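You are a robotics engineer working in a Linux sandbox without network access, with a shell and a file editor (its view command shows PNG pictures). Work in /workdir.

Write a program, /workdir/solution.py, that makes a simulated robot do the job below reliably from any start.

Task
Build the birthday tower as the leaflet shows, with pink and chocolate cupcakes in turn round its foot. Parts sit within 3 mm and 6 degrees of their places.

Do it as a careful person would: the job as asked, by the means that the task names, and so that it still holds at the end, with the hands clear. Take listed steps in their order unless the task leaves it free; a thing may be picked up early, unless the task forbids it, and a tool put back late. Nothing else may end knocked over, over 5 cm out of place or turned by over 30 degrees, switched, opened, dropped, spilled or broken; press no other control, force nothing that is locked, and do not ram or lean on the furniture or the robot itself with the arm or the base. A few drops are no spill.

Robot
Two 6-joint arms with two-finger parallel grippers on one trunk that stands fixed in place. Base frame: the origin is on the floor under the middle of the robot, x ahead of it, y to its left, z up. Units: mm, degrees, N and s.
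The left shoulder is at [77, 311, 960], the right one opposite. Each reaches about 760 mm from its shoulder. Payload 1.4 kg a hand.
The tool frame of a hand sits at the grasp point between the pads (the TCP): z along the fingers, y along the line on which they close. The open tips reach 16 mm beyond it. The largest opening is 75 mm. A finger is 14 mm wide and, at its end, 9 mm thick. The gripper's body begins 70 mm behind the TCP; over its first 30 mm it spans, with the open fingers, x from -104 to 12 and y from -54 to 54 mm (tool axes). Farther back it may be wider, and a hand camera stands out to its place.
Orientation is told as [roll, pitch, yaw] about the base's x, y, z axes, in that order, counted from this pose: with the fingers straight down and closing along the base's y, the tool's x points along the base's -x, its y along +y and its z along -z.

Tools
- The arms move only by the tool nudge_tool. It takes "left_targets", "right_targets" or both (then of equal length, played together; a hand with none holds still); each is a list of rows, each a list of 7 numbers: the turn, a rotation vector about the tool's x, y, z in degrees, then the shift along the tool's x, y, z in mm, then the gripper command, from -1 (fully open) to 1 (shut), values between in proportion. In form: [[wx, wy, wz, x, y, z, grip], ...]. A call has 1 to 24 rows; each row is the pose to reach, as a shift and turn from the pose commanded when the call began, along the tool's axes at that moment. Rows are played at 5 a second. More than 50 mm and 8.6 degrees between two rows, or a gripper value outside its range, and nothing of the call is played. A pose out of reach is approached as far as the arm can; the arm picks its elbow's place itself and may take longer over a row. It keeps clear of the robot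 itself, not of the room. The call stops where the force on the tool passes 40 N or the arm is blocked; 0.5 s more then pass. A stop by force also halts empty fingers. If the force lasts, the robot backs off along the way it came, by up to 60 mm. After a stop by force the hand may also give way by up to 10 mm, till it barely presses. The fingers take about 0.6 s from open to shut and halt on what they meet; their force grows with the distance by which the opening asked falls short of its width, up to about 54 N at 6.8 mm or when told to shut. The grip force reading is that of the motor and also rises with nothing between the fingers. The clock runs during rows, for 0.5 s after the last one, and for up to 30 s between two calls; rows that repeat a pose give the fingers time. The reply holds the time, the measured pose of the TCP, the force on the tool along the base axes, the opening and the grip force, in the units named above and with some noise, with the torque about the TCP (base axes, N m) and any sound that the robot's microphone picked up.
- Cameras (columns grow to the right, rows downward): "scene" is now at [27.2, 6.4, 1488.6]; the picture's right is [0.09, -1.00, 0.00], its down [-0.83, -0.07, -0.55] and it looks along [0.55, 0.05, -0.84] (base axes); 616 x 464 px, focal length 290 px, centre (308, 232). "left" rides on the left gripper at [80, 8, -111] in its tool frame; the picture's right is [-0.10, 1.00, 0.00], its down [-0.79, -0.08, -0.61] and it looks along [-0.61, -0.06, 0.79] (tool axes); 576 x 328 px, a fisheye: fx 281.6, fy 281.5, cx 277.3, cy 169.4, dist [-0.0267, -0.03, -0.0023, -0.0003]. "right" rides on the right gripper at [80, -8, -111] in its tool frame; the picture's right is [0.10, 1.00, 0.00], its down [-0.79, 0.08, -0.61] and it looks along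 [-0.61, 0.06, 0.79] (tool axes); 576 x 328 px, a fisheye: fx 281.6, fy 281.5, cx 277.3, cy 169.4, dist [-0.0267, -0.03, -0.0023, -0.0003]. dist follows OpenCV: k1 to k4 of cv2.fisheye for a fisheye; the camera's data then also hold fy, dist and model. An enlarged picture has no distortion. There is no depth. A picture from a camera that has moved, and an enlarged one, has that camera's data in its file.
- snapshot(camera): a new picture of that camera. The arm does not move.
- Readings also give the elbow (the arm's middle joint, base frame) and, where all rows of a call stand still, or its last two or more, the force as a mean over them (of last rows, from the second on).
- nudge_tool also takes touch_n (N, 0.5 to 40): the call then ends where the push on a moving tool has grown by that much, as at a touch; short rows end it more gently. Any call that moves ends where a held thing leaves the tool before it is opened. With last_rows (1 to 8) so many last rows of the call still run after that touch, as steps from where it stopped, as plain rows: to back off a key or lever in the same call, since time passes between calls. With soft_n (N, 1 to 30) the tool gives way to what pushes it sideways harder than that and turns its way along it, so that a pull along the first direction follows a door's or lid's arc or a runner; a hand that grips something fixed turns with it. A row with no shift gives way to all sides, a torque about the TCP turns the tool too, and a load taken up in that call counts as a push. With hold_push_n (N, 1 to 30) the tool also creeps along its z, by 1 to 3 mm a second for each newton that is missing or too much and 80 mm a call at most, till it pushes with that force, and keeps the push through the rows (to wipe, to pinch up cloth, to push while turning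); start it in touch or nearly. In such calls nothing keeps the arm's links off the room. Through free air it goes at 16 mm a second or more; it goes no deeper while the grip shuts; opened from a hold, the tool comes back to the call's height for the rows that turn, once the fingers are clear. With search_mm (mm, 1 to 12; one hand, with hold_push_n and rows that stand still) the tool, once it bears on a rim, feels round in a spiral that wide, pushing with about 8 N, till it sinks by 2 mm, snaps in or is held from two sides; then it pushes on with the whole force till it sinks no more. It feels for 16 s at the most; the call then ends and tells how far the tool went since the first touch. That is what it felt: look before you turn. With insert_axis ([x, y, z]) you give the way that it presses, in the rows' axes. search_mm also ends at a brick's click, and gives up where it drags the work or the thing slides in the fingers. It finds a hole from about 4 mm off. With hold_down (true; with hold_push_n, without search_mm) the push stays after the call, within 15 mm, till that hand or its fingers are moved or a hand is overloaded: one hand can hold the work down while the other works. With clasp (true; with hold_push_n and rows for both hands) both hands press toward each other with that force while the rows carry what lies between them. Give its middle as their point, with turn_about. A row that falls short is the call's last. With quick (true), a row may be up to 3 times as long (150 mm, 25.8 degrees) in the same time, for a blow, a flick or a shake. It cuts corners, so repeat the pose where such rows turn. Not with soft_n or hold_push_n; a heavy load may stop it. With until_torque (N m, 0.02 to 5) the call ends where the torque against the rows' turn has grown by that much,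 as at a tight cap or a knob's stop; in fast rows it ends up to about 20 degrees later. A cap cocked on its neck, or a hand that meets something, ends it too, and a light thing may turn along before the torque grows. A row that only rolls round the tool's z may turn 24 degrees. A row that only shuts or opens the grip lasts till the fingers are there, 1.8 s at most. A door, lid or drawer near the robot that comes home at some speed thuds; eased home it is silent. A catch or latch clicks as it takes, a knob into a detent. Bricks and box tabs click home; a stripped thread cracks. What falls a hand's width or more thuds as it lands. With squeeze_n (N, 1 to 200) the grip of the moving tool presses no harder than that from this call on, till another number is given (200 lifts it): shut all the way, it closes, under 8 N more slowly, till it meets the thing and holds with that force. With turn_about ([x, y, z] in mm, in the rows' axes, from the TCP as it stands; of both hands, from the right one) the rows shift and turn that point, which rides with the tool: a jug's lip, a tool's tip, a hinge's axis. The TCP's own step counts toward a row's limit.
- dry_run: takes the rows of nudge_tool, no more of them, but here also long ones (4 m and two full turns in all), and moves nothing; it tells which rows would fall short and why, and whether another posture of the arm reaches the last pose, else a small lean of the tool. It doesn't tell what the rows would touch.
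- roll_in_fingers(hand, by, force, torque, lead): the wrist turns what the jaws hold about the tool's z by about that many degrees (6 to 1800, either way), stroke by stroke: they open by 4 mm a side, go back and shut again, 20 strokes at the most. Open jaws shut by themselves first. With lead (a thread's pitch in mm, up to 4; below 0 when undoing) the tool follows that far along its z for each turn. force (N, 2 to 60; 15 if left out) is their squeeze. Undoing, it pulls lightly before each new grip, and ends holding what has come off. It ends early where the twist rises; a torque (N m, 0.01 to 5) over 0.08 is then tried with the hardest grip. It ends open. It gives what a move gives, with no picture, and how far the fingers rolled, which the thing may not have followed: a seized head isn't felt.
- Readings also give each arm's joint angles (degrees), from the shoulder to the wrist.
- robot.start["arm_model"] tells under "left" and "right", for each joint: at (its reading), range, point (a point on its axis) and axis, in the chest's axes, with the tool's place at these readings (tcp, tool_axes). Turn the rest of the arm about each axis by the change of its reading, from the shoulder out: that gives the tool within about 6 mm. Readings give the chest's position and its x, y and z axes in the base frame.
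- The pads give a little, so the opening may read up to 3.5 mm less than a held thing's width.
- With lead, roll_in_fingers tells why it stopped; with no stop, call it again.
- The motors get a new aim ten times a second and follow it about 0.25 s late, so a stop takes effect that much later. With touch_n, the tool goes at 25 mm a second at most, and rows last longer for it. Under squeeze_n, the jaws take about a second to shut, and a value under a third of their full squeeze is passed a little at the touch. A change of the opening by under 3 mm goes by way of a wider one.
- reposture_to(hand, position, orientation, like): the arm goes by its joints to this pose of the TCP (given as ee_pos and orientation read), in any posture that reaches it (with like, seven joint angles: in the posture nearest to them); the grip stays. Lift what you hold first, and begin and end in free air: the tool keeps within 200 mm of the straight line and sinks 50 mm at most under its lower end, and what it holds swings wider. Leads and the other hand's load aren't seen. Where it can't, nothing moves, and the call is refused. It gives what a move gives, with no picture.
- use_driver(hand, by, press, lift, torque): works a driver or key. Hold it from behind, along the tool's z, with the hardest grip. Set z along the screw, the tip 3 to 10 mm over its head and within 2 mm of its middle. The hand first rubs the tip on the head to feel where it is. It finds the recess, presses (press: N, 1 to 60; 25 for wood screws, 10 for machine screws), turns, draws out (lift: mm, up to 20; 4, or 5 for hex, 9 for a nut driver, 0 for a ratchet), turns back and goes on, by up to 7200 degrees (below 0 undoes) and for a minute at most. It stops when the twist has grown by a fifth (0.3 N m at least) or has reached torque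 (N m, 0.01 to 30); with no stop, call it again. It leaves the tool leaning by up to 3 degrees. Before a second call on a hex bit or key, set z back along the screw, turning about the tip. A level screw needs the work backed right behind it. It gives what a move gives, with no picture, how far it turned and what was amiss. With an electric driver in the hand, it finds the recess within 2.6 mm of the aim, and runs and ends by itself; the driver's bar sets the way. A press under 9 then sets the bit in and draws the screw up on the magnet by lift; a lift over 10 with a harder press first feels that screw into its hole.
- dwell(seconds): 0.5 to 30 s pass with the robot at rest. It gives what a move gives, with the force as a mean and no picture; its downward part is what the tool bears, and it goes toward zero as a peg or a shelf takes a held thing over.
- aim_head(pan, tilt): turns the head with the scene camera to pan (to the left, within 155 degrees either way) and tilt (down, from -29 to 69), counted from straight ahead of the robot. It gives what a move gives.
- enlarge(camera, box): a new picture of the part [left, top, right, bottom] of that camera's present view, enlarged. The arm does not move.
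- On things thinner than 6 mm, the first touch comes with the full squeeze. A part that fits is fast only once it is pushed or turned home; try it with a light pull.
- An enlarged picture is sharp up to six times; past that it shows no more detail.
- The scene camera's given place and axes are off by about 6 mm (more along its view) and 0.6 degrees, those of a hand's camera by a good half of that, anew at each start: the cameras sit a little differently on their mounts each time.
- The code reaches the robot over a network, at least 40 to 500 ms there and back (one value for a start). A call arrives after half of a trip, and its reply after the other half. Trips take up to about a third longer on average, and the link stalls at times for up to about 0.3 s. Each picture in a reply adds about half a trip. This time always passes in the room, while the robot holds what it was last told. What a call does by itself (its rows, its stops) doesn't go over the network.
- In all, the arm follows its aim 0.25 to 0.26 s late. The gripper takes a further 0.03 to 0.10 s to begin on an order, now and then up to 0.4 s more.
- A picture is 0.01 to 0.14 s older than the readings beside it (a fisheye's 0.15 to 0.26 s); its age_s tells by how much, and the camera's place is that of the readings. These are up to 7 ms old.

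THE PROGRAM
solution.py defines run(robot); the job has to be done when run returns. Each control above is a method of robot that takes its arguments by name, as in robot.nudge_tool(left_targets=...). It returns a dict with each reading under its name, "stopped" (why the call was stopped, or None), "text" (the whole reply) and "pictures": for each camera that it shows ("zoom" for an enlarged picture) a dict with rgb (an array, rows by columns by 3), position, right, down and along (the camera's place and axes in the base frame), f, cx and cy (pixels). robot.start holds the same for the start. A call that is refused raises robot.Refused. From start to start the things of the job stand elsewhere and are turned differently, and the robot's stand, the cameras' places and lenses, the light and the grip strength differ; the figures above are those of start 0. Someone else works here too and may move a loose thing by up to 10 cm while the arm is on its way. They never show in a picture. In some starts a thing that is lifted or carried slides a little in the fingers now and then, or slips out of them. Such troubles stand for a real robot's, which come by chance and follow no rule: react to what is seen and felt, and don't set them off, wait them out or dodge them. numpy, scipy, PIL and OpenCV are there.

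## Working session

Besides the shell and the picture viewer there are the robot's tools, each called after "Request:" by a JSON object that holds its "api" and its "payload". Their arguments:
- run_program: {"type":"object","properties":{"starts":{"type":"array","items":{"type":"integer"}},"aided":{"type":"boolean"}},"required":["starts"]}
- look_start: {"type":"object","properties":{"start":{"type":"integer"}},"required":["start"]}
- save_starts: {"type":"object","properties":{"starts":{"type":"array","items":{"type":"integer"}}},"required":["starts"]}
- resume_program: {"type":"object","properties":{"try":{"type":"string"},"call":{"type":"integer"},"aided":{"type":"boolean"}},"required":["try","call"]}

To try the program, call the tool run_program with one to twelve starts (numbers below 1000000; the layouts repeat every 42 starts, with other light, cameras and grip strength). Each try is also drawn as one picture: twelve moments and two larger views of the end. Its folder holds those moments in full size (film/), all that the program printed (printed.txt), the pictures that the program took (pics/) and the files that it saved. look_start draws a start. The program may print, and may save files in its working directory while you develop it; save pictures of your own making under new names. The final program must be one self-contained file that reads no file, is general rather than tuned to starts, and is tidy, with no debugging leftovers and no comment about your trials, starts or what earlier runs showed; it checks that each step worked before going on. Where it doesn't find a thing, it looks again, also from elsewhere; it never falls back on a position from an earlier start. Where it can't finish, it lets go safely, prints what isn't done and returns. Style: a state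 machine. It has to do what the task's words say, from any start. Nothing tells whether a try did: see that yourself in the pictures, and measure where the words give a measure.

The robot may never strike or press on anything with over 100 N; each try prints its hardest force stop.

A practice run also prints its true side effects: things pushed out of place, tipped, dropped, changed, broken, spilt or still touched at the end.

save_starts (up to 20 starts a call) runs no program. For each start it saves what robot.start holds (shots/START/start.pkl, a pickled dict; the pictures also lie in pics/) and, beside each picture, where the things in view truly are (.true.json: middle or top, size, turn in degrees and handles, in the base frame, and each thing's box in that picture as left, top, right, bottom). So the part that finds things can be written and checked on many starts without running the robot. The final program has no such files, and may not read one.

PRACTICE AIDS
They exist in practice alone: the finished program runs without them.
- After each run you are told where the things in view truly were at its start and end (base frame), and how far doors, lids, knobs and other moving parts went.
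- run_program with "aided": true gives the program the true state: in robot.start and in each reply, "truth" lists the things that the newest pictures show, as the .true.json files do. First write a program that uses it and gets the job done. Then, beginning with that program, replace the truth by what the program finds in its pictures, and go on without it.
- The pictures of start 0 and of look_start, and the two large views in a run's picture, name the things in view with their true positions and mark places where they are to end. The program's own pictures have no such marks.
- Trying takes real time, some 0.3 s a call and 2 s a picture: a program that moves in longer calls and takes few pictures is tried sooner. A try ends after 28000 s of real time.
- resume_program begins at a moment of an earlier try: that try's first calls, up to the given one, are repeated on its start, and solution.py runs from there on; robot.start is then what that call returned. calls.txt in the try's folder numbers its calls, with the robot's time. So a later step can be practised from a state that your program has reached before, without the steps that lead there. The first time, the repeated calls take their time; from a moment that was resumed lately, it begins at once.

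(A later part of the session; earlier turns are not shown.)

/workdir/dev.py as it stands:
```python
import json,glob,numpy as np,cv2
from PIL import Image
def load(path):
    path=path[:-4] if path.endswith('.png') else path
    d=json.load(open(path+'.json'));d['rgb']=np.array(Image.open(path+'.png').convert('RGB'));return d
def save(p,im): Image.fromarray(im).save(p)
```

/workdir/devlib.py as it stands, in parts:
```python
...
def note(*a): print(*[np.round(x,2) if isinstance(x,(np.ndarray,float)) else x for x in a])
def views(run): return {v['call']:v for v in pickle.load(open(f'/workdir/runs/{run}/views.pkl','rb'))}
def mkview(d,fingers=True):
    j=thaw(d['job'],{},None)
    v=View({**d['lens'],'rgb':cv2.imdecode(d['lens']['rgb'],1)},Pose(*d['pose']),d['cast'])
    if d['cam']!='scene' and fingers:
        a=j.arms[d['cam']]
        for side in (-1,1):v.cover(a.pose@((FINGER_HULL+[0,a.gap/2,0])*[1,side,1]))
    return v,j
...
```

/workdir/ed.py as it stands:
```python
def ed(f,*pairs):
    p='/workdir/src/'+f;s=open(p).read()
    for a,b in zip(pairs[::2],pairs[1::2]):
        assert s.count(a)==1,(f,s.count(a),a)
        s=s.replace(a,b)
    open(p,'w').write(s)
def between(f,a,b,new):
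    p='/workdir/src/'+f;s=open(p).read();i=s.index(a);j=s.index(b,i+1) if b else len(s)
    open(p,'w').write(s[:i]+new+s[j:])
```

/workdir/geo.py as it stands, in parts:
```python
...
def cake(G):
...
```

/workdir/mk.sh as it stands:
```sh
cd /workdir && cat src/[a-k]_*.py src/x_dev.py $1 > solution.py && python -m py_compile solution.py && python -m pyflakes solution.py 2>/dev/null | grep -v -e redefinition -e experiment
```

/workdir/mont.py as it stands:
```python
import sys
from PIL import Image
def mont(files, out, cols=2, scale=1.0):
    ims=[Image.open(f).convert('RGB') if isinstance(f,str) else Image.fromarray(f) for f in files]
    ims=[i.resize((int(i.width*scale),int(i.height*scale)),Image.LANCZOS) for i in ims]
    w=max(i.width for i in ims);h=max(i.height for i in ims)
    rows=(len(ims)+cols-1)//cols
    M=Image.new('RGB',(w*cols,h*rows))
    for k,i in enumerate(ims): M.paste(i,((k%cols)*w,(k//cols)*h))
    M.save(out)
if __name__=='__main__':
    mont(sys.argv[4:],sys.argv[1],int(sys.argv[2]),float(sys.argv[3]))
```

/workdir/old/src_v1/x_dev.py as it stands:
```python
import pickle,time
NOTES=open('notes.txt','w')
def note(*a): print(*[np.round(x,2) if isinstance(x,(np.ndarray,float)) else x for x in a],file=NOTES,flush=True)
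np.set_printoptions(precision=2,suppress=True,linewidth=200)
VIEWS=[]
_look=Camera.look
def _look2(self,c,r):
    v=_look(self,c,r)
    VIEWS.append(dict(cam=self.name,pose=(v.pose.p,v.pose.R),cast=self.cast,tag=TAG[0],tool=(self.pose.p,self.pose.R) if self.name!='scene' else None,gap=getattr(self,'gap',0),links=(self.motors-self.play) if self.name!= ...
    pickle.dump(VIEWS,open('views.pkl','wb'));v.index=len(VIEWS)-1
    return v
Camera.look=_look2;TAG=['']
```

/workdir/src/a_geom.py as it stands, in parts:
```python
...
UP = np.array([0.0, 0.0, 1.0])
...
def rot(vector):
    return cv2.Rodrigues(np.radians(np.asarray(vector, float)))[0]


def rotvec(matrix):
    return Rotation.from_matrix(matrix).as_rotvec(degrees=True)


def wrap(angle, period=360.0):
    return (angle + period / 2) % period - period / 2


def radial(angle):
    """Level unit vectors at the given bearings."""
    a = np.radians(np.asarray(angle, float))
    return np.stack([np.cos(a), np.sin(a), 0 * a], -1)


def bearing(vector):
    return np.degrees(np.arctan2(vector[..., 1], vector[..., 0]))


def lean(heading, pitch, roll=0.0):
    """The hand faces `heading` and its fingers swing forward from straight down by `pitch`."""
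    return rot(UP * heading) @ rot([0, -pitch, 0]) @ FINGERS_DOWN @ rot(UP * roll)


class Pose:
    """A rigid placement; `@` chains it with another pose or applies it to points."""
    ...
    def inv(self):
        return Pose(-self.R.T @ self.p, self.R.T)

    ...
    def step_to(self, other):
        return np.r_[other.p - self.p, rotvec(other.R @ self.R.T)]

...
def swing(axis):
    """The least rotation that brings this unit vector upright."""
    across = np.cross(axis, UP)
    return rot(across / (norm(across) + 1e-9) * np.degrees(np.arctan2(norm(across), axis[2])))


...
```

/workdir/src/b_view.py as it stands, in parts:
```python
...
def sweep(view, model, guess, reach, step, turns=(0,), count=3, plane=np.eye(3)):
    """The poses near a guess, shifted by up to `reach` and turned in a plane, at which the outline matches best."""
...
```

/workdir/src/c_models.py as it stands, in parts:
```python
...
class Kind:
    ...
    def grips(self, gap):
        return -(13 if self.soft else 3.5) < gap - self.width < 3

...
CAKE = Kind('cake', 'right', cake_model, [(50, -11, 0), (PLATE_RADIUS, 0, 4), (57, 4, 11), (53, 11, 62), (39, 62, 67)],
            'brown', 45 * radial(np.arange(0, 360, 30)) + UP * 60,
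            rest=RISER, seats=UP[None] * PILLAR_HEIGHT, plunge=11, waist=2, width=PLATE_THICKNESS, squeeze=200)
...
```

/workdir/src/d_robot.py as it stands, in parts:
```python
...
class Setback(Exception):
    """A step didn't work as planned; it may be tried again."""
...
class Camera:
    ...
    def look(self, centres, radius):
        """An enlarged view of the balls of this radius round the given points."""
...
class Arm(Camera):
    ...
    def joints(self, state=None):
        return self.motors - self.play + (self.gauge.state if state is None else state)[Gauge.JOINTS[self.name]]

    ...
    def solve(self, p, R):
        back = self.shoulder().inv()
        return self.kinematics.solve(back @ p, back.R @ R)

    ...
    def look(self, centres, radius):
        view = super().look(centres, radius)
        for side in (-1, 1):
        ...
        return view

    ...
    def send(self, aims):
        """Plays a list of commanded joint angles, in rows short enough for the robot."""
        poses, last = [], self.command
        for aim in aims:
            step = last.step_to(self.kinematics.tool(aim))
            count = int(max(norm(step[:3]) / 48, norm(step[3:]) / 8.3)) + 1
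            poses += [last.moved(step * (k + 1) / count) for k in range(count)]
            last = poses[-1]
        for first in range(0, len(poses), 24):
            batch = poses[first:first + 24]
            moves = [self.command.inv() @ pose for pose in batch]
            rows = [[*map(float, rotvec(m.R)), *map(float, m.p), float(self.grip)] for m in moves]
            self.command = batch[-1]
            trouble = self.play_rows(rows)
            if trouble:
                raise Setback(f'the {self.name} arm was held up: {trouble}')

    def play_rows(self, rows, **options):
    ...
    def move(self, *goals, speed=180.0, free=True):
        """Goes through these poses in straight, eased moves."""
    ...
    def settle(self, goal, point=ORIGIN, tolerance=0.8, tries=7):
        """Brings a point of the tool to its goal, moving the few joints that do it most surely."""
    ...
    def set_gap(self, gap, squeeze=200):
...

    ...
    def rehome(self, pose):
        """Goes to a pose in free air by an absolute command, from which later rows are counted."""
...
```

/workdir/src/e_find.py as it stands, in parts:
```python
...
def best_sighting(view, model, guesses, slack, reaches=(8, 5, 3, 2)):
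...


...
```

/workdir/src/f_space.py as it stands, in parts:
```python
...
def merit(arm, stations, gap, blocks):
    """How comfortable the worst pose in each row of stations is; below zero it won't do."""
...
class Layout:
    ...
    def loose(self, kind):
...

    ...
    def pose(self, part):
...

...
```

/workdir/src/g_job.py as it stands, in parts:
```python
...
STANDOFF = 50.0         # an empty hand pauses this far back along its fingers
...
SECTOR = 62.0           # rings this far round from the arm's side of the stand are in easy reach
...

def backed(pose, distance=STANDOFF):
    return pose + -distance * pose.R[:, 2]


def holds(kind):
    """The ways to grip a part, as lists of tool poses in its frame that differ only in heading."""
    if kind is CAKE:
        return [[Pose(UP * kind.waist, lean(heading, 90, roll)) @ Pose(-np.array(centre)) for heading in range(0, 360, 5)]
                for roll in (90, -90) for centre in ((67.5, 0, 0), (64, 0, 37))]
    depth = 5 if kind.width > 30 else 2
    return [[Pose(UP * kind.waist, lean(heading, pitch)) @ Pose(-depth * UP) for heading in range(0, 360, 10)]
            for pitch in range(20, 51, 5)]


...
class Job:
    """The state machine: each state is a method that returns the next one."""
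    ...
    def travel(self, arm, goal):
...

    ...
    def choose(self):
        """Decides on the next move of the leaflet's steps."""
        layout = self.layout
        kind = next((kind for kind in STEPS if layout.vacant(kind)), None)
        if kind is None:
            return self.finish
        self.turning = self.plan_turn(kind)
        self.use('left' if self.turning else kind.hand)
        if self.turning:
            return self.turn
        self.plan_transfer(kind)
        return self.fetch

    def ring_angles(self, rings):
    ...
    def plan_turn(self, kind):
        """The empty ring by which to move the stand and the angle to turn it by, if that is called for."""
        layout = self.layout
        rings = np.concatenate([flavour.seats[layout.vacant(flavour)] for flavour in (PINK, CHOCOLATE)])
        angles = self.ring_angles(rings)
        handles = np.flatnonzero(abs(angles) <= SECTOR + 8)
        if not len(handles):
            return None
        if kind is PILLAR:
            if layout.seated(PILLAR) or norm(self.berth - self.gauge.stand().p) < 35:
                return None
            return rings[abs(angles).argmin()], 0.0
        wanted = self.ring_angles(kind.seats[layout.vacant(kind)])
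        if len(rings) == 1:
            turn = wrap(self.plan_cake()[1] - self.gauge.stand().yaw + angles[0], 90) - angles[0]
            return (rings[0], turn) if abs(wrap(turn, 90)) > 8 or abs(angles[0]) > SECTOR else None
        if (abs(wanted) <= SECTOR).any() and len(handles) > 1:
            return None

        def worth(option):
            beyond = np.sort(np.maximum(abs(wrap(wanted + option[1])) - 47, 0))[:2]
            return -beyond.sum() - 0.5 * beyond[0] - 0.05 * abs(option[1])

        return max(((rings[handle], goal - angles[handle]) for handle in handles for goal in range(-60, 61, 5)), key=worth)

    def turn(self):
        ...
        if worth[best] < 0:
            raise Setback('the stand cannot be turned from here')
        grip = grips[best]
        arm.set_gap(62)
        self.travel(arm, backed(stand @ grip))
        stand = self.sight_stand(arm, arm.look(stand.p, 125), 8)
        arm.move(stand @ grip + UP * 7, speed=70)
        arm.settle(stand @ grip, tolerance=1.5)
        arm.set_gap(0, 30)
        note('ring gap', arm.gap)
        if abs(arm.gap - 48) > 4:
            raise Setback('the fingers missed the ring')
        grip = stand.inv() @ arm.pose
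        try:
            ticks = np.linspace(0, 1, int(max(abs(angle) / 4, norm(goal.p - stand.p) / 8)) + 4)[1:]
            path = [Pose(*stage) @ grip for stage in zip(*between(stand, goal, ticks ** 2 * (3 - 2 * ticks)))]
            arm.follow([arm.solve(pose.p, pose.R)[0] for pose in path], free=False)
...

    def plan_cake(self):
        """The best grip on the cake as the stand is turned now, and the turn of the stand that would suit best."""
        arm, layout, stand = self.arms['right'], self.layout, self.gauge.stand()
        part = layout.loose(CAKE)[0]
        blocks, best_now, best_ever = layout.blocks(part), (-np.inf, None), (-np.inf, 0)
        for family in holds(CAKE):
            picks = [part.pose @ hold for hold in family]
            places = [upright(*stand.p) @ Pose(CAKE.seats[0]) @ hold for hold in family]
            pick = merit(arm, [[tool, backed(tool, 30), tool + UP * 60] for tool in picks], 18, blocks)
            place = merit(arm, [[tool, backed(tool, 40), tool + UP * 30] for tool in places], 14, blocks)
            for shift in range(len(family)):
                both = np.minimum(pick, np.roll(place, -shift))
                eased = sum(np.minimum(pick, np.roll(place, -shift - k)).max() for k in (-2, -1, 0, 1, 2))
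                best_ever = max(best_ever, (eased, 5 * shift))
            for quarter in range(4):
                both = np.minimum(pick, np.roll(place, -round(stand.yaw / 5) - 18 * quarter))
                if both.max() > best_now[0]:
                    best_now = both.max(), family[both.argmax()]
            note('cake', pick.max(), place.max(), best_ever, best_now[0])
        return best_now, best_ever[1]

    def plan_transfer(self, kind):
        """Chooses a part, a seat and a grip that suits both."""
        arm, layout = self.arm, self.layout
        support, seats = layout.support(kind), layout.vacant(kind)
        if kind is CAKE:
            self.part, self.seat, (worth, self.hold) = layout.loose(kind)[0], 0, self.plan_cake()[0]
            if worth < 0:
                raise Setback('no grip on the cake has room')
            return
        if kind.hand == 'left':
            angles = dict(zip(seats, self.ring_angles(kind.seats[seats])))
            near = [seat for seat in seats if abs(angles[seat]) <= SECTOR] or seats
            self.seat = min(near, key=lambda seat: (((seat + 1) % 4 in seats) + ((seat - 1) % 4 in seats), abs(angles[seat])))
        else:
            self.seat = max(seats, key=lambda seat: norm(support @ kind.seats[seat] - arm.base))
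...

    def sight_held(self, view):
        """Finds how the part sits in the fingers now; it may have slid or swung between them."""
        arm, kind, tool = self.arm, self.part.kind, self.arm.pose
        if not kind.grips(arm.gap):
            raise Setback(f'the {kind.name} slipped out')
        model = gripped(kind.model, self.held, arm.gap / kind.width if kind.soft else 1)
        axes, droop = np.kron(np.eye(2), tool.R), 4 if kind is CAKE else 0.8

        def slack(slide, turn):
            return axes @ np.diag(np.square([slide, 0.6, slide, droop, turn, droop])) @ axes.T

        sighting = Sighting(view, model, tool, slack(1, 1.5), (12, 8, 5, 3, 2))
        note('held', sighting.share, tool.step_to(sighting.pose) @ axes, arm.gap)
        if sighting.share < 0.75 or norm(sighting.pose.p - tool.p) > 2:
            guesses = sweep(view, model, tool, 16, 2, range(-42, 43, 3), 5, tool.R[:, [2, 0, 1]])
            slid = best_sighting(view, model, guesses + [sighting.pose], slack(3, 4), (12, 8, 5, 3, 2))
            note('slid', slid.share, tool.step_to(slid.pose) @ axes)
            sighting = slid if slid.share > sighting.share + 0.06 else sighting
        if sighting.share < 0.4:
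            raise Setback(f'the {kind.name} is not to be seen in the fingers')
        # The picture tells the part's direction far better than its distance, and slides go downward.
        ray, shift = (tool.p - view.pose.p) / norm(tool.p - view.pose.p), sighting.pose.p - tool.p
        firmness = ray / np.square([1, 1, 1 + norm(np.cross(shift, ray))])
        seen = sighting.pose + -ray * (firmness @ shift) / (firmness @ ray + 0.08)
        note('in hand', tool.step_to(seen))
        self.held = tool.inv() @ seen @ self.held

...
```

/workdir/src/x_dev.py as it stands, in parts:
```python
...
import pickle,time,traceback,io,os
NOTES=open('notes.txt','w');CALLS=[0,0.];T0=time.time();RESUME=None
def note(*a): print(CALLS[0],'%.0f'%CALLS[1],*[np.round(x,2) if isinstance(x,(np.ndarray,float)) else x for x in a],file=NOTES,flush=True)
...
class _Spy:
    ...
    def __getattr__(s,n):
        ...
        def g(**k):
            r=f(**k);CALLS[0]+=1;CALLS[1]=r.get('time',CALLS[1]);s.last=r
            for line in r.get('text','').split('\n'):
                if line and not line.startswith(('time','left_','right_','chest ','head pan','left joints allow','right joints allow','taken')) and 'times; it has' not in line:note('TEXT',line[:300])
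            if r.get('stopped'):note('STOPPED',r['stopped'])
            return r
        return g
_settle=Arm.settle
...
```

```bash
cd /workdir; export OMP_NUM_THREADS=1; cat > t2.py <<'E'
from ed import *
ed('g_job.py','''def backed(pose, distance=STANDOFF):
    return pose + -distance * pose.R[:, 2]
''','''def backed(pose, distance=STANDOFF):
    return pose + -distance * pose.R[:, 2]


def levelled(tool):
    """The same tool pose with one finger straight over the other."""
    return Pose(tool.p, swing(tool.R[:, 1] * np.sign(tool.R[2, 1])) @ tool.R)
''',
'''        return [[Pose(UP * kind.waist, lean(heading, 90, roll)) @ Pose(-np.array(centre)) for heading in range(0, 360, 5)]
                for roll in (90, -90) for centre in ((67.5, 0, 0), (64, 0, 37))]
''','''        return [[Pose(UP * kind.waist, lean(heading, pitch, roll)) @ Pose([-67.5, 0, 0]) for heading in range(0, 360, 5)]
                for roll in (90, -90) for pitch in range(60, 81, 5)]
''',
'''            turn = wrap(self.plan_cake()[1] - self.gauge.stand().yaw + angles[0], 90) - angles[0]
            return (rings[0], turn) if abs(wrap(turn, 90)) > 8 or abs(angles[0]) > SECTOR else None
''','''            turns = [goal - angles[0] for goal in range(-45, 46, 5)]
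            *worth, now = (worth for worth, _ in self.plan_cake(*turns, 0))
            eased = np.convolve(np.pad(worth, 2, 'wrap'), np.ones(5) / 5, 'valid') - 0.005 * np.abs(turns)
            return (rings[0], turns[eased.argmax()]) if now < eased.max() - 2 or abs(angles[0]) > SECTOR else None
''',
'''            self.part, self.seat, (worth, self.hold) = layout.loose(kind)[0], 0, self.plan_cake()[0]
            if worth < 0:''','''            self.part, self.seat, (worth, self.hold) = layout.loose(kind)[0], 0, self.plan_cake(0)[0]
            note('cake plan', worth, bearing((self.part.pose @ self.hold).R[:, 2]), self.hold.R[2])
            if worth < 0:''',
"arm.set_gap(0, 30)","arm.set_gap(0)")
between('g_job.py','    def plan_cake(self):','    def plan_transfer','''    def plan_cake(self, *turns):
        """For each of these turns of the stand, the best grip on the cake with its worth."""
        arm, layout, stand = self.arms['right'], self.layout, self.gauge.stand()
        part, seat = layout.loose(CAKE)[0], Pose(stand.p + CAKE.seats[0])
        blocks, best = layout.blocks(part), [(-np.inf, None)] * len(turns)
        for family in holds(CAKE):
            picks, places = [part.pose @ hold for hold in family], [seat @ levelled(hold) for hold in family]
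            pick = merit(arm, [[tool, backed(tool, 65), tool + UP * 60] for tool in picks], 40, blocks)
            place = merit(arm, [[tool, tool @ Pose([-22, 0, 0]), tool + UP * 30] for tool in places], 14, blocks) + 2
            for index, quarter in product(range(len(turns)), range(4)):
                both = np.minimum(pick, np.roll(place, -round((stand.yaw + turns[index]) / 5) - 18 * quarter))
                worth = both.max() * (1 + 0.6 * family[0].R[2, 2])
                if worth > best[index][0]:
                    best[index] = worth, family[both.argmax()]
        return best

''')
ed('g_job.py','''        self.plan_transfer(kind)
        return self.fetch
''','''        self.plan_transfer(kind)
        return self.fetch_cake if kind is CAKE else self.fetch
''',
'''    def sight_held(self, view):''','''    def fetch_cake(self):
        """Slips the fingers along the rim of the cake's plate, pinches it and lifts the cake."""
        arm, part, dip = self.arm, self.part, -self.hold.R[2, 2]
        gap = 14 + 60 * dip
        arm.set_gap(gap)
        self.travel(arm, backed(part.pose @ self.hold, 65))
        view = arm.look(arm.pose @ [35, 0, 50], 80)
        sighting = best_sighting(view, cake_model, sweep(view, cake_model, part.pose, 12, 2), [4, 4, 3, 0.3, 0.3, 0.5], (12, 8, 5, 3))
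        note('part', sighting.share, part.pose.step_to(sighting.pose))
        if sighting.share < 0.45:
            raise Setback('the cake is not where it was')
        part.pose = Pose(sighting.pose.p, part.pose.R)
        tool = part.pose @ self.hold + UP * -14 * dip
        arm.move(backed(tool, 62), tool, speed=60)
        arm.settle(tool, tolerance=1.2)
        self.robot.snapshot(camera='right');self.scene.look(part.pose.p,150)
        for share in (1 / 3, 2 / 3, 1):
            arm.grip = 1 - 2 * gap * (1 - share) / arm.OPENING
            arm.move(tool + UP * 50 * dip * share, speed=25, free=False)
            note('closing', arm.gap, tool.step_to(arm.pose))
            self.robot.snapshot(camera='right');self.scene.look(part.pose.p,150)
        arm.set_gap(0)
        if not CAKE.grips(arm.gap):
            raise Setback('the fingers missed the plate')
        self.layout.parts.remove(part)
        self.held = levelled(self.hold).inv()
        arm.move(arm.pose + UP * 60, speed=40)
        note('lifted', arm.gap, tool.step_to(arm.pose), arm.kinematics.joints(arm.command) - arm.motors, arm.sag, self.robot.last['right_force'])
        self.robot.snapshot(camera='right');self.scene.look(part.pose.p,150)
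        return self.carry

    def sight_held(self, view):''')
E
python t2.py
cat > src/x_t.py <<'E'
RESUME=('021_start2',1217,0)
def insert(self):
    arm=self.arm
    note('over', arm.gap, arm.kinematics.joints(arm.command) - arm.motors, arm.sag, self.robot.last['right_force'])
    self.robot.snapshot(camera='right');arm.look(arm.pose@[35,0,0],80);self.scene.look(arm.pose@self.held.p-UP*40,150)
Job.insert=insert
E
sh mk.sh src/x_t.py; tail -3 runs/021_start2/calls.txt | cut -c1-200;  grep -n -m2 -E "^(1217|892) " runs/021_start2/calls.txt | cut -c1-200; wc -l runs/021_start2/calls.txt
```

```text
1217 1869.0 s enlarge
1218 1873.4 s nudge_tool
1219 1874.2 s reposture_to
892:892 1394.0 s nudge_tool
1217:1217 1869.0 s enlarge
1219 runs/021_start2/calls.txt
```

```bash
cd /workdir; sed -i "s/^RESUME=.*/RESUME=('020_start2',325,-1)/" src/x_t.py; sh mk.sh src/x_t.py
```

```text
(no output)
```

Request:
{"api": "resume_program", "payload": {"try": "020_start2", "call": 325}}

```text
start 2: the program ran to its end; ended at 585 s after 23 calls; force stops 0; side effects: tw cupcake5 is still touched; picture: runs/022_start2/film.png
truly, at the start (base frame, mm): blue tower stand middle [477.0, 53.0, 759.0], turned -81.0 degrees; pink cupcake middle [386.0, 426.0, 769.0], turned -89.0 degrees; chocolate cupcake middle [359.0, 305.0, 769.0], turned -14.0 degrees; pink cupcake middle [453.0, 322.0, 769.0], turned 91.0 degrees; chocolate cupcake middle [457.0, 400.0, 769.0], turned 138.0 degrees; pink cupcake middle [532.0, 397.0, 769.0], turned -175.0 degrees; chocolate cupcake middle [526.0, 294.0, 769.0], turned -136.0 degrees; pink cupcake middle [608.0, 393.0, 769.0], turned -81.0 degrees; chocolate cupcake middle [605.0, 315.0, 769.0], turned -34.0 degrees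; gold pillar middle [404.0, -154.0, 809.0], turned -85.0 degrees; striped candle middle [354.0, -158.0, 786.0], turned -85.0 degrees; gold pillar middle [408.0, -202.0, 809.0], turned -85.0 degrees; striped candle middle [358.0, -206.0, 786.0], turned -85.0 degrees; gold pillar middle [412.0, -250.0, 809.0], turned -85.0 degrees; striped candle middle [362.0, -254.0, 786.0], turned -85.0 degrees; gold pillar middle [416.0, -298.0, 809.0], turned -85.0 degrees
truly, at the end (base frame, mm): blue tower stand middle [459.0, 39.0, 759.0], turned -119.0 degrees; pink cupcake middle [504.0, 126.0, 787.0], turned -106.0 degrees; chocolate cupcake middle [488.0, -56.0, 787.0], turned 104.0 degrees; pink cupcake middle [374.0, 85.0, 787.0], turned -64.0 degrees; chocolate cupcake middle [553.0, 68.0, 787.0], turned -24.0 degrees; pink cupcake middle [546.0, -7.0, 787.0], turned -47.0 degrees; chocolate cupcake middle [428.0, 137.0, 805.0], turned 170.0 degrees; pink cupcake middle [413.0, -49.0, 787.0], turned 21.0 degrees; chocolate cupcake middle [605.0, 315.0, 769.0], turned -34.0 degrees; gold pillar middle [415.0, 26.0, 809.0], turned -112.0 degrees; striped candle middle [353.0, -158.0, 786.0], turned -85.0 degrees; gold pillar middle [446.0, 82.0, 809.0], turned -144.0 degrees; striped candle middle [357.0, -206.0, 786.0], turned -85.0 degrees; gold pillar middle [472.0, -5.0, 809.0], turned -154.0 degrees; striped candle middle [361.0, -254.0, 786.0], turned -85.0 degrees; gold pillar middle [502.0, 52.0, 809.0], turned -151.0 degrees
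```

```bash
cd /workdir; grep -v settle runs/022_start2/notes.txt | tail -50 | cut -c1-190
```

```text
325 0 STATE turn
325 0 turn [-69.3  69.3   0. ] -98.5 [444.03  29.94 762.  ] (0, 20) 6.34
328 548 stand left 0.92 [-2.4   0.23  0.32  0.01 -0.03 -3.57]
331 555 ring gap 48.5
335 564 lag [10.61  6.54  0.    0.    0.    3.75]
337 566 stand left 0.98 [ 2.64  0.49  0.1   0.03 -0.04  0.81]
337 566 STATE choose
337 566 plan chocolate cupcake [526.24 291.48 744.  ] 1 6.39 25.0
337 566 STATE fetch
340 573 part 0.88 [3.58 1.28 0.36 0.02 0.01 4.95]
343 579 gap 38.1 [-0.71  0.04 -0.86 -0.2   0.22  0.15]
344 580 STATE carry
345 584 STATE insert
345 584 over 38.1 [ 0.31  0.9   0.1  -0.5  -0.47 -0.43] [ 0.08  0.08 -0.34 -0.04  0.03  0.03] [0.9, -0.3, -0.6]
348 584 real 53.59 cpu 6.18
```

```bash
cd /workdir; cat > src/x_t.py <<'E'
RESUME=('020_start2',325,-1)
_insert=Job.insert
def insert(self):
    arm=self.arm
    if self.part.kind is not CAKE:return _insert(self)
    note('over', arm.gap, arm.kinematics.joints(arm.command) - arm.motors, arm.sag, self.robot.last['right_force'])
    self.robot.snapshot(camera='right');arm.look(arm.pose@[35,0,0],80);self.scene.look(arm.pose@self.held.p-UP*40,150)
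Job.insert=insert
E
sh mk.sh src/x_t.py
```

```text
(no output)
```

Request:
{"api": "resume_program", "payload": {"try": "020_start2", "call": 325}}

```text
start 2: the program ran to its end; ended at 651 s after 69 calls; force stops 0; side effects: tw cake is still touched; picture: runs/023_start2/film.png
truly, at the start (base frame, mm): blue tower stand middle [477.0, 53.0, 759.0], turned -81.0 degrees; pink cupcake middle [386.0, 426.0, 769.0], turned -89.0 degrees; chocolate cupcake middle [359.0, 305.0, 769.0], turned -14.0 degrees; pink cupcake middle [453.0, 322.0, 769.0], turned 91.0 degrees; chocolate cupcake middle [457.0, 400.0, 769.0], turned 138.0 degrees; pink cupcake middle [532.0, 397.0, 769.0], turned -175.0 degrees; chocolate cupcake middle [526.0, 294.0, 769.0], turned -136.0 degrees; pink cupcake middle [608.0, 393.0, 769.0], turned -81.0 degrees; chocolate cupcake middle [605.0, 315.0, 769.0], turned -34.0 degrees; gold pillar middle [404.0, -154.0, 809.0], turned -85.0 degrees; striped candle middle [354.0, -158.0, 786.0], turned -85.0 degrees; gold pillar middle [408.0, -202.0, 809.0], turned -85.0 degrees; striped candle middle [358.0, -206.0, 786.0], turned -85.0 degrees; gold pillar middle [412.0, -250.0, 809.0], turned -85.0 degrees; striped candle middle [362.0, -254.0, 786.0], turned -85.0 degrees; gold pillar middle [416.0, -298.0, 809.0], turned -85.0 degrees
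truly, at the end (base frame, mm): blue tower stand middle [458.0, 40.0, 759.0], turned -119.0 degrees; pink cupcake middle [504.0, 126.0, 787.0], turned -106.0 degrees; chocolate cupcake middle [486.0, -55.0, 787.0], turned 103.0 degrees; pink cupcake middle [373.0, 87.0, 787.0], turned -64.0 degrees; chocolate cupcake middle [552.0, 68.0, 787.0], turned -25.0 degrees; pink cupcake middle [545.0, -7.0, 787.0], turned -48.0 degrees; chocolate cupcake middle [430.0, 136.0, 787.0], turned 166.0 degrees; pink cupcake middle [412.0, -47.0, 787.0], turned 21.0 degrees; chocolate cupcake middle [363.0, 15.0, 787.0], turned -34.0 degrees; gold pillar middle [414.0, 27.0, 809.0], turned -112.0 degrees; striped candle middle [353.0, -158.0, 786.0], turned -85.0 degrees; gold pillar middle [445.0, 83.0, 809.0], turned -144.0 degrees; striped candle middle [357.0, -206.0, 786.0], turned -85.0 degrees; gold pillar middle [471.0, -4.0, 809.0], turned -154.0 degrees; striped candle middle [361.0, -254.0, 786.0], turned -85.0 degrees; gold pillar middle [501.0, 53.0, 809.0], turned -151.0 degrees
Setback: the right arm was held up: out of reach.
```

```bash
cd /workdir; grep -v settle runs/023_start2/notes.txt | tail -42 | cut -c1-190
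```

```text
340 572 part 0.9 [2.94 0.97 0.48 0.05 0.03 4.57]
343 577 gap 40.4 [ 1.12  0.13  0.73 -0.23 -0.49 -0.06]
344 579 STATE carry
345 582 STATE insert
346 582 held 1.0 [ 0.57 -0.11  0.21  0.18  1.37 -0.13] 37.6
346 582 in hand [-0.19  0.08 -0.58  1.06  0.89  0.05]
346 582 stand left 0.91 [ 0.21 -0.89  0.5  -0.27 -0.16 -0.16]
346 582 seat [-2.13  2.05 15.36] 1.59
349 587 insert [-0.04 -0.2  -0.83] [0.25 0.15 0.17]
350 587 held 0.8 [ 0.04 -0.09  0.13 -0.07  0.49  0.01] 38.1
350 587 in hand [-0.1  -0.01 -0.11  0.45  0.19  0.02]
350 587 stand left 0.88 [-0.52 -0.25  0.2  -0.17 -0.07 -0.09]
350 587 seat [ 0.48 -0.29 -0.89] 0.22
350 587 STATE release
354 592 placed 0.85 [ 0.95 -0.81 -0.76  0.17  0.4  -0.  ]
354 592 STATE choose
354 592 plan chocolate cupcake [605.78 312.29 744.  ] 2 6.39 25.0
354 592 STATE fetch
357 599 part 0.97 [ 1.53  3.    1.94  0.02 -0.01  0.03]
360 604 gap 41.1 [-0.43  0.28 -1.07  0.54 -0.1   0.42]
361 606 STATE carry
363 614 STATE insert
364 614 held 0.89 [ 0.57 -0.13  0.37 -0.34  0.34  0.16] 39.2
364 614 in hand [-0.17 -0.15 -0.68  0.37  0.34 -0.01]
364 614 stand left 0.98 [-0.56  0.66  0.1   0.06  0.17  0.26]
364 614 seat [ 0.54 -0.42 18.09] 0.44
369 620 insert [-0.36  0.6   0.24] [-0.11  0.07 -0.18]
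370 620 held 0.81 [-0.26 -0.08  0.03 -0.3  -0.21  0.11] 39.2
370 620 in hand [ 0.08 -0.07  0.17  0.32 -0.21  0.03]
370 620 stand left 0.97 [-1.23 -0.97  0.32  0.03  0.19  0.14]
370 620 seat [0.68 2.07 0.09] 0.54
370 620 STATE release
374 625 placed 0.96 [ 1.17  0.39 -0.71  0.11  0.21 -0.  ]
374 625 STATE choose
377 632 cake plan 5.97 -8.16 [-0.    0.91 -0.42]
377 632 STATE fetch_cake
380 638 part 0.58 [-3.    0.35  2.11 -0.02  0.02 -0.05]
384 643 closing 26.7 [-1.04  1.11  5.19 -0.12  0.12  0.39]
387 645 closing 12.6 [-1.03 -0.61 12.7  -0.11 -0.18 -0.27]
390 647 closing 4.6 [ 0.47  1.45 22.61  0.91 -0.52 -0.27]
394 651 SETBACK the right arm was held up: out of reach
394 651 real 120.78 cpu 9.87
```

```bash
cd /workdir; ls runs/023_start2/pics | tail -24 | grep png; tail -22 runs/023_start2/calls.txt | cut -c1-120; python - <<'E'
import glob
from mont import mont
f=sorted(glob.glob('runs/023_start2/pics/*.png'))[-9:]
print(f);mont(f,'tmp/a.png',3,0.95)
E
```

```text
409_zoom.png
415_zoom.png
419_zoom.png
426_zoom.png
428_right.png
429_zoom.png
431_right.png
432_zoom.png
434_right.png
435_zoom.png
437_right.png
438_zoom.png
373 624.8 s nudge_tool
374 624.9 s enlarge
375 630.6 s nudge_tool
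376 631.4 s nudge_tool
377 632.3 s reposture_to
378 634.0 s nudge_tool
379 638.3 s nudge_tool
380 638.4 s enlarge
381 641.2 s nudge_tool
382 641.3 s snapshot
383 641.5 s enlarge
384 643.1 s nudge_tool
385 643.2 s snapshot
386 643.4 s enlarge
387 645.0 s nudge_tool
388 645.1 s snapshot
389 645.3 s enlarge
390 646.9 s nudge_tool
391 647.0 s snapshot
392 647.2 s enlarge
393 648.4 s nudge_tool
394 651.0 s nudge_tool
['runs/023_start2/pics/426_zoom.png', 'runs/023_start2/pics/428_right.png', 'runs/023_start2/pics/429_zoom.png', 'runs/023_start2/pics/431_right.png', 'runs/023_start2/pics/432_zoom.png', 'runs/023_start2/pics/434_right.png', 'runs/023_start2/pics/435_zoom.png', 'runs/023_start2/pics/437_right.png', 'runs/023_start2/pics/438_zoom.png']
```

View /workdir/tmp/a.png

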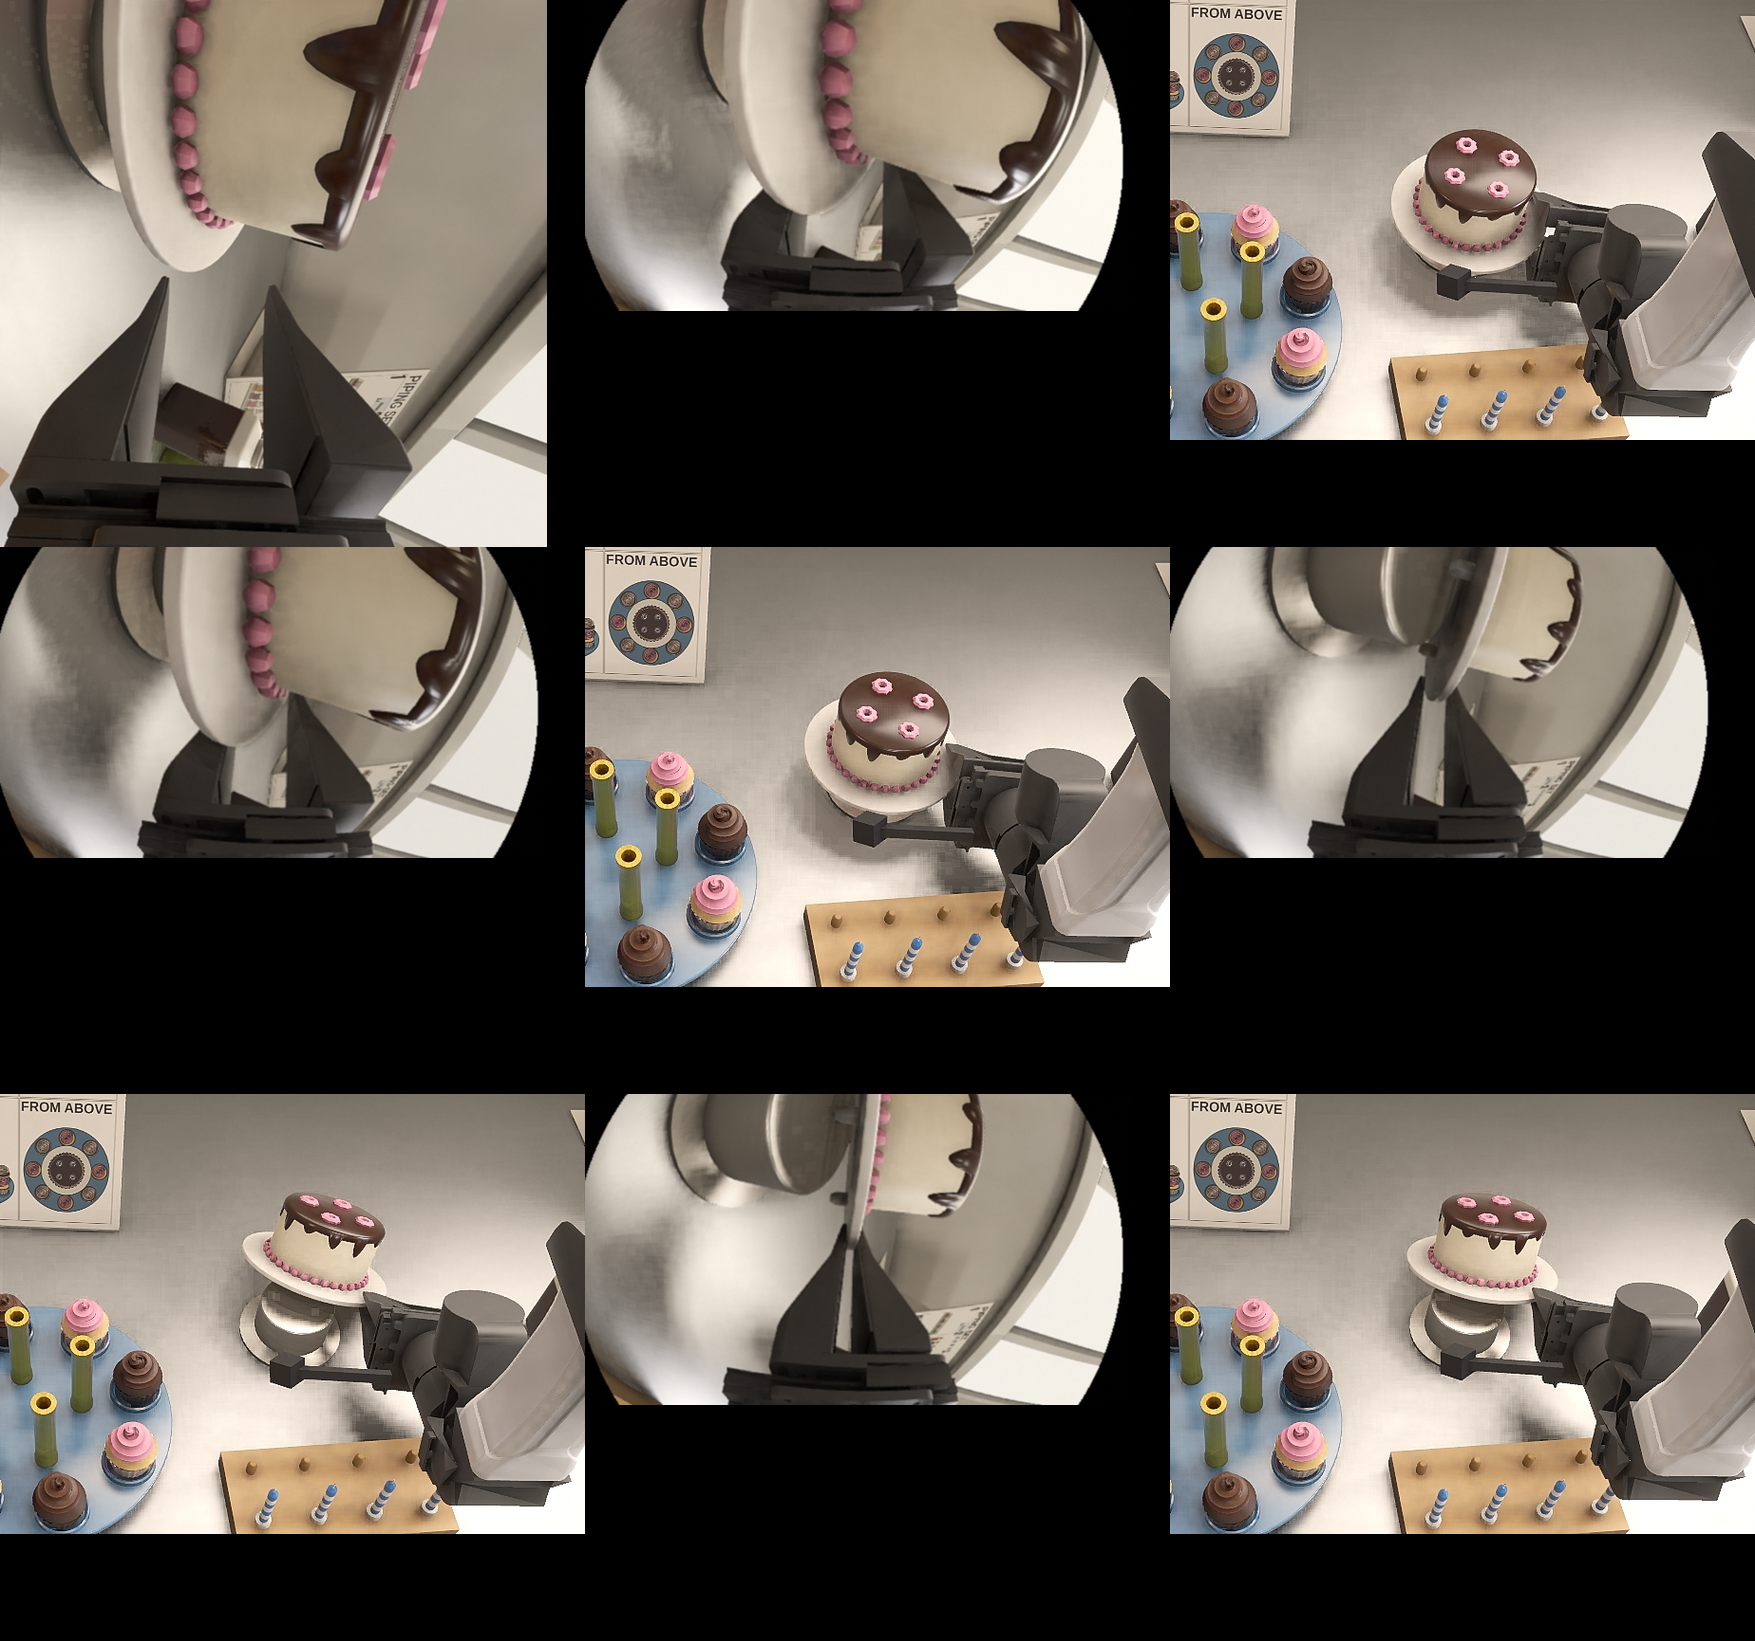

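View /workdir/runs/023_start2/film.png

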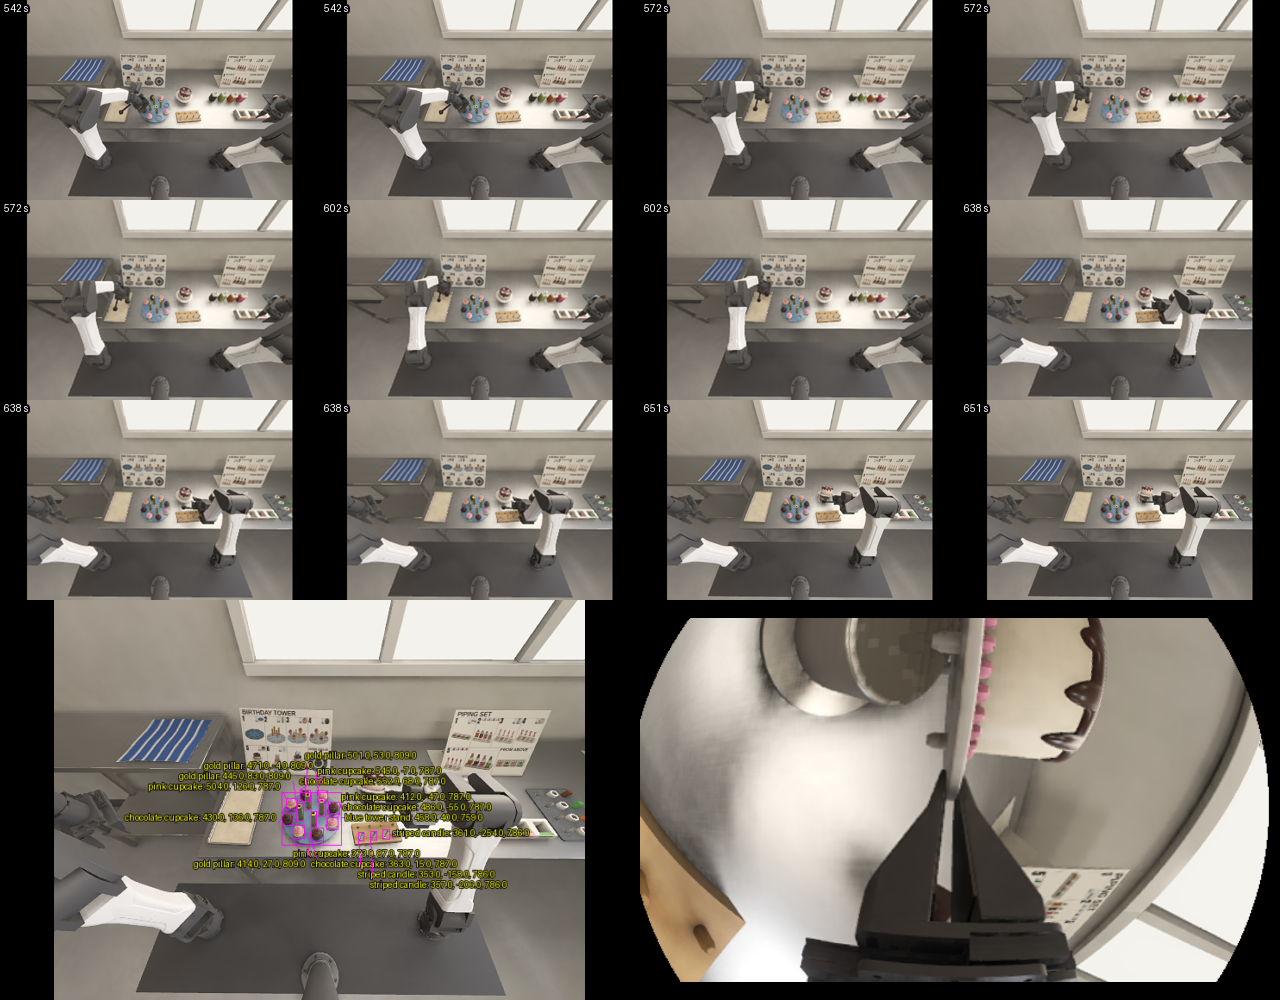

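```bash
cd /workdir; export OMP_NUM_THREADS=1; cat > t1.py <<'E'
from devlib import *
V=views('023_start2');v,j=mkview(V[392]);arm=j.arms['right']
print(arm.pose.p,arm.motors,arm.reading.step_to(arm.command))
for dz in (0,20,40,60):
    t=arm.pose+UP*dz;print(arm.solve(t.p,t.R))
for c in (383,386,389,392):
    v,j=mkview(V[c]);p=j.part.pose;arm=j.arms['right']
    G=[Pose(p.p+UP*dz,rot(radial(82)*a)@p.R) for a,dz in ((0,0),(12,8),(25,15))]
    S=best_sighting(v,cake_model,[x for g in G for x in sweep(v,cake_model,g,70,3,range(-40,41,8),2)],[30,30,10,10,10,20],(12,8,5,3))
    print(c,S.share,p.step_to(S.pose),arm.pose.inv()@S.pose.p)
E
python t1.py; grep -n "^39[34]" runs/023_start2/notes.txt
```

```text
[ 553.52 -282.41  805.81] [  1.18  43.89 135.19 -67.09  99.26  92.11] [-3.03 -0.22 -0.99 -0.77  1.    0.63]
(array([ -0.3 ,  44.39, 135.66, -64.38,  96.87,  94.53]), np.float64(23.466908657339957))
(array([ -0.32,  39.46, 136.54, -60.33,  96.85,  94.53]), np.float64(23.47383397922455))
(array([ -0.34,  34.62, 137.01, -55.96,  96.84,  94.52]), np.float64(23.480746798171765))
(array([ -0.35,  29.92, 137.06, -51.32,  96.82,  94.51]), np.float64(23.487647147809454))
383 0.676923076923077 [ 9.5  -3.62 -9.95  0.03 -0.5  -0.2 ] [65.45 -1.3  11.46]
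386 0.7333333333333333 [ 17.14  -3.32 -12.16   0.48   1.39  -5.24] [65.6  -3.93 22.9 ]
389 0.48717948717948717 [ 58.18 -27.07 -16.15   4.71  27.82 -42.57] [50.04  3.51 66.84]
392 0.48717948717948717 [ 53.1  -22.6   -9.4   -0.2   24.85 -29.09] [50.94 -3.31 62.31]
56:394 651 SETBACK the right arm was held up: out of reach
57:394 651 real 120.78 cpu 9.87
```

```bash
cd /workdir; cat > src/x_t.py <<'E'
def experiment(job):
    arm=job.arms['right'];K=arm.kinematics
    q0=np.array([1.2,43.9,110,-50,99,92.]);arm.rehome(Pose([400,-400,1050],lean(0,45)));arm.rehome(K.tool(q0))
    note(arm.motors)
    def dry(*qs):
        rows=[[*map(float,rotvec(m.R)),*map(float,m.p),-1.] for q in qs for m in [arm.command.inv()@K.tool(np.array(q,float))]]
        return job.robot.r.dry_run(right_targets=rows)
    r=dry([1.2,43.9,135.2,-67,99.3,92.1],[1.2,30,137,-51,99.3,92.1]);note(r)
    for q in ([0,30,137,-51,97,94],[0,30,137,-51,97,0],[0,30,137,-51,60,94],[0,50,150,-80,90,0],[0,50,150,-80,60,90],[0,50,160,-80,60,-90],[0,50,135,-85,90,90],[0,50,120,-85,90,90],[0,50,135,-85,90,-90]):
        note(q,dry(q)['text'][:600])
E
sh mk.sh src/x_t.py
```

```text
(no output)
```

Request:
{"api": "run_program", "payload": {"starts": [2]}}

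```text
start 2: the program ran to its end; ended at 4 s after 12 calls; force stops 0; side effects: none; picture: runs/024_start2/film.png
truly, at the start (base frame, mm): blue tower stand middle [477.0, 53.0, 759.0], turned -81.0 degrees; pink cupcake middle [386.0, 426.0, 769.0], turned -89.0 degrees; chocolate cupcake middle [359.0, 305.0, 769.0], turned -14.0 degrees; pink cupcake middle [453.0, 322.0, 769.0], turned 91.0 degrees; chocolate cupcake middle [457.0, 400.0, 769.0], turned 138.0 degrees; pink cupcake middle [532.0, 397.0, 769.0], turned -175.0 degrees; chocolate cupcake middle [526.0, 294.0, 769.0], turned -136.0 degrees; pink cupcake middle [608.0, 393.0, 769.0], turned -81.0 degrees; chocolate cupcake middle [605.0, 315.0, 769.0], turned -34.0 degrees; gold pillar middle [404.0, -154.0, 809.0], turned -85.0 degrees; striped candle middle [354.0, -158.0, 786.0], turned -85.0 degrees; gold pillar middle [408.0, -202.0, 809.0], turned -85.0 degrees; striped candle middle [358.0, -206.0, 786.0], turned -85.0 degrees; gold pillar middle [412.0, -250.0, 809.0], turned -85.0 degrees; striped candle middle [362.0, -254.0, 786.0], turned -85.0 degrees; gold pillar middle [416.0, -298.0, 809.0], turned -85.0 degrees
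truly, at the end (base frame, mm): blue tower stand middle [477.0, 53.0, 759.0], turned -81.0 degrees; pink cupcake middle [386.0, 426.0, 769.0], turned -89.0 degrees; chocolate cupcake middle [359.0, 305.0, 769.0], turned -14.0 degrees; pink cupcake middle [453.0, 322.0, 769.0], turned 91.0 degrees; chocolate cupcake middle [457.0, 400.0, 769.0], turned 138.0 degrees; pink cupcake middle [532.0, 397.0, 769.0], turned -175.0 degrees; pink cupcake middle [608.0, 393.0, 769.0], turned -81.0 degrees; chocolate cupcake middle [605.0, 315.0, 769.0], turned -34.0 degrees; gold pillar middle [404.0, -154.0, 809.0], turned -85.0 degrees; striped candle middle [354.0, -158.0, 786.0], turned -85.0 degrees; gold pillar middle [408.0, -202.0, 809.0], turned -85.0 degrees; striped candle middle [358.0, -206.0, 786.0], turned -85.0 degrees; gold pillar middle [412.0, -250.0, 809.0], turned -85.0 degrees; striped candle middle [362.0, -254.0, 786.0], turned -85.0 degrees; gold pillar middle [416.0, -298.0, 809.0], turned -85.0 degrees; striped candle middle [366.0, -302.0, 786.0], turned -85.0 degrees
```

```bash
cd /workdir; cut -c1-900 runs/024_start2/notes.txt
```

```text
2 3 [  1.06  43.04 109.57 -49.66  98.63  91.57]
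2 3 {'stopped': None, 'text': 'every row is in reach', 'every row is in reach': '', 'pictures': {}}
2 3 [0, 30, 137, -51, 97, 94] every row is in reach
2 3 [0, 30, 137, -51, 97, 0] every row is in reach
2 3 [0, 30, 137, -51, 60, 94] every row is in reach
2 3 [0, 50, 150, -80, 90, 0] every row is in reach
2 3 [0, 50, 150, -80, 60, 90] every row is in reach
2 3 [0, 50, 160, -80, 60, -90] right hand would fall short: row 1 (row 1: joint 4 at its end (1 is at the shoulder); short by 157.0 mm and 87.0 degrees; another posture of the arm reaches the last pose)
2 3 [0, 50, 135, -85, 90, 90] every row is in reach
2 3 [0, 50, 120, -85, 90, 90] every row is in reach
2 3 [0, 50, 135, -85, 90, -90] right hand would fall short: row 1 (row 1: joint 6 at its end (1 is at the shoulder); short by 119.0 mm and 153.0 degrees; another posture of the arm reaches the last pose)
2 3 real 3.46 cpu 0.61
```

```bash
cd /workdir; export OMP_NUM_THREADS=1; cat > t2.py <<'E'
from ed import *
between('g_job.py',"        for share in (1 / 3, 2 / 3, 1):","        if not CAKE.grips",'''        arm.set_gap(0)
        note('closing', arm.gap, tool.step_to(arm.pose))
        self.robot.snapshot(camera='right');self.scene.look(part.pose.p,150)
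''')
ed('x_dev.py',"            if r.get('stopped'):note('STOPPED',r['stopped'])","            if r.get('stopped'):note('STOPPED',r['stopped'])\n            if VERBOSE and n=='nudge_tool':note(' '.join(l for l in r['text'].split('\\n') if l.startswith(VERBOSE)))",
"RESUME=None","RESUME=None;VERBOSE=None")
ed('d_robot.py',"        if trouble:\n            self.command, self.sag","        if trouble:\n            note('trouble', trouble, miss, len(rows), rows[-1], reply['text'])\n            self.command, self.sag")
E
python t2.py; sed -i "s/^RESUME=.*/RESUME=('023_start2',377,-1);VERBOSE=('right_force','right_joint','right_wrist')/" /dev/null; cat > src/x_t.py <<'E'
RESUME=('023_start2',377,-1);VERBOSE=('right_force','right_joint','right_wrist')
_insert=Job.insert
def insert(self):
    arm=self.arm
    if self.part.kind is not CAKE:return _insert(self)
    note('over', arm.gap, arm.kinematics.joints(arm.command) - arm.motors, arm.sag, self.robot.last['right_force'])
    self.robot.snapshot(camera='right');arm.look(arm.pose@[35,0,0],80);self.scene.look(arm.pose@self.held.p-UP*40,150)
Job.insert=insert
E
sh mk.sh src/x_t.py
```

```text
sed: couldn't edit /dev/null: not a regular file
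```

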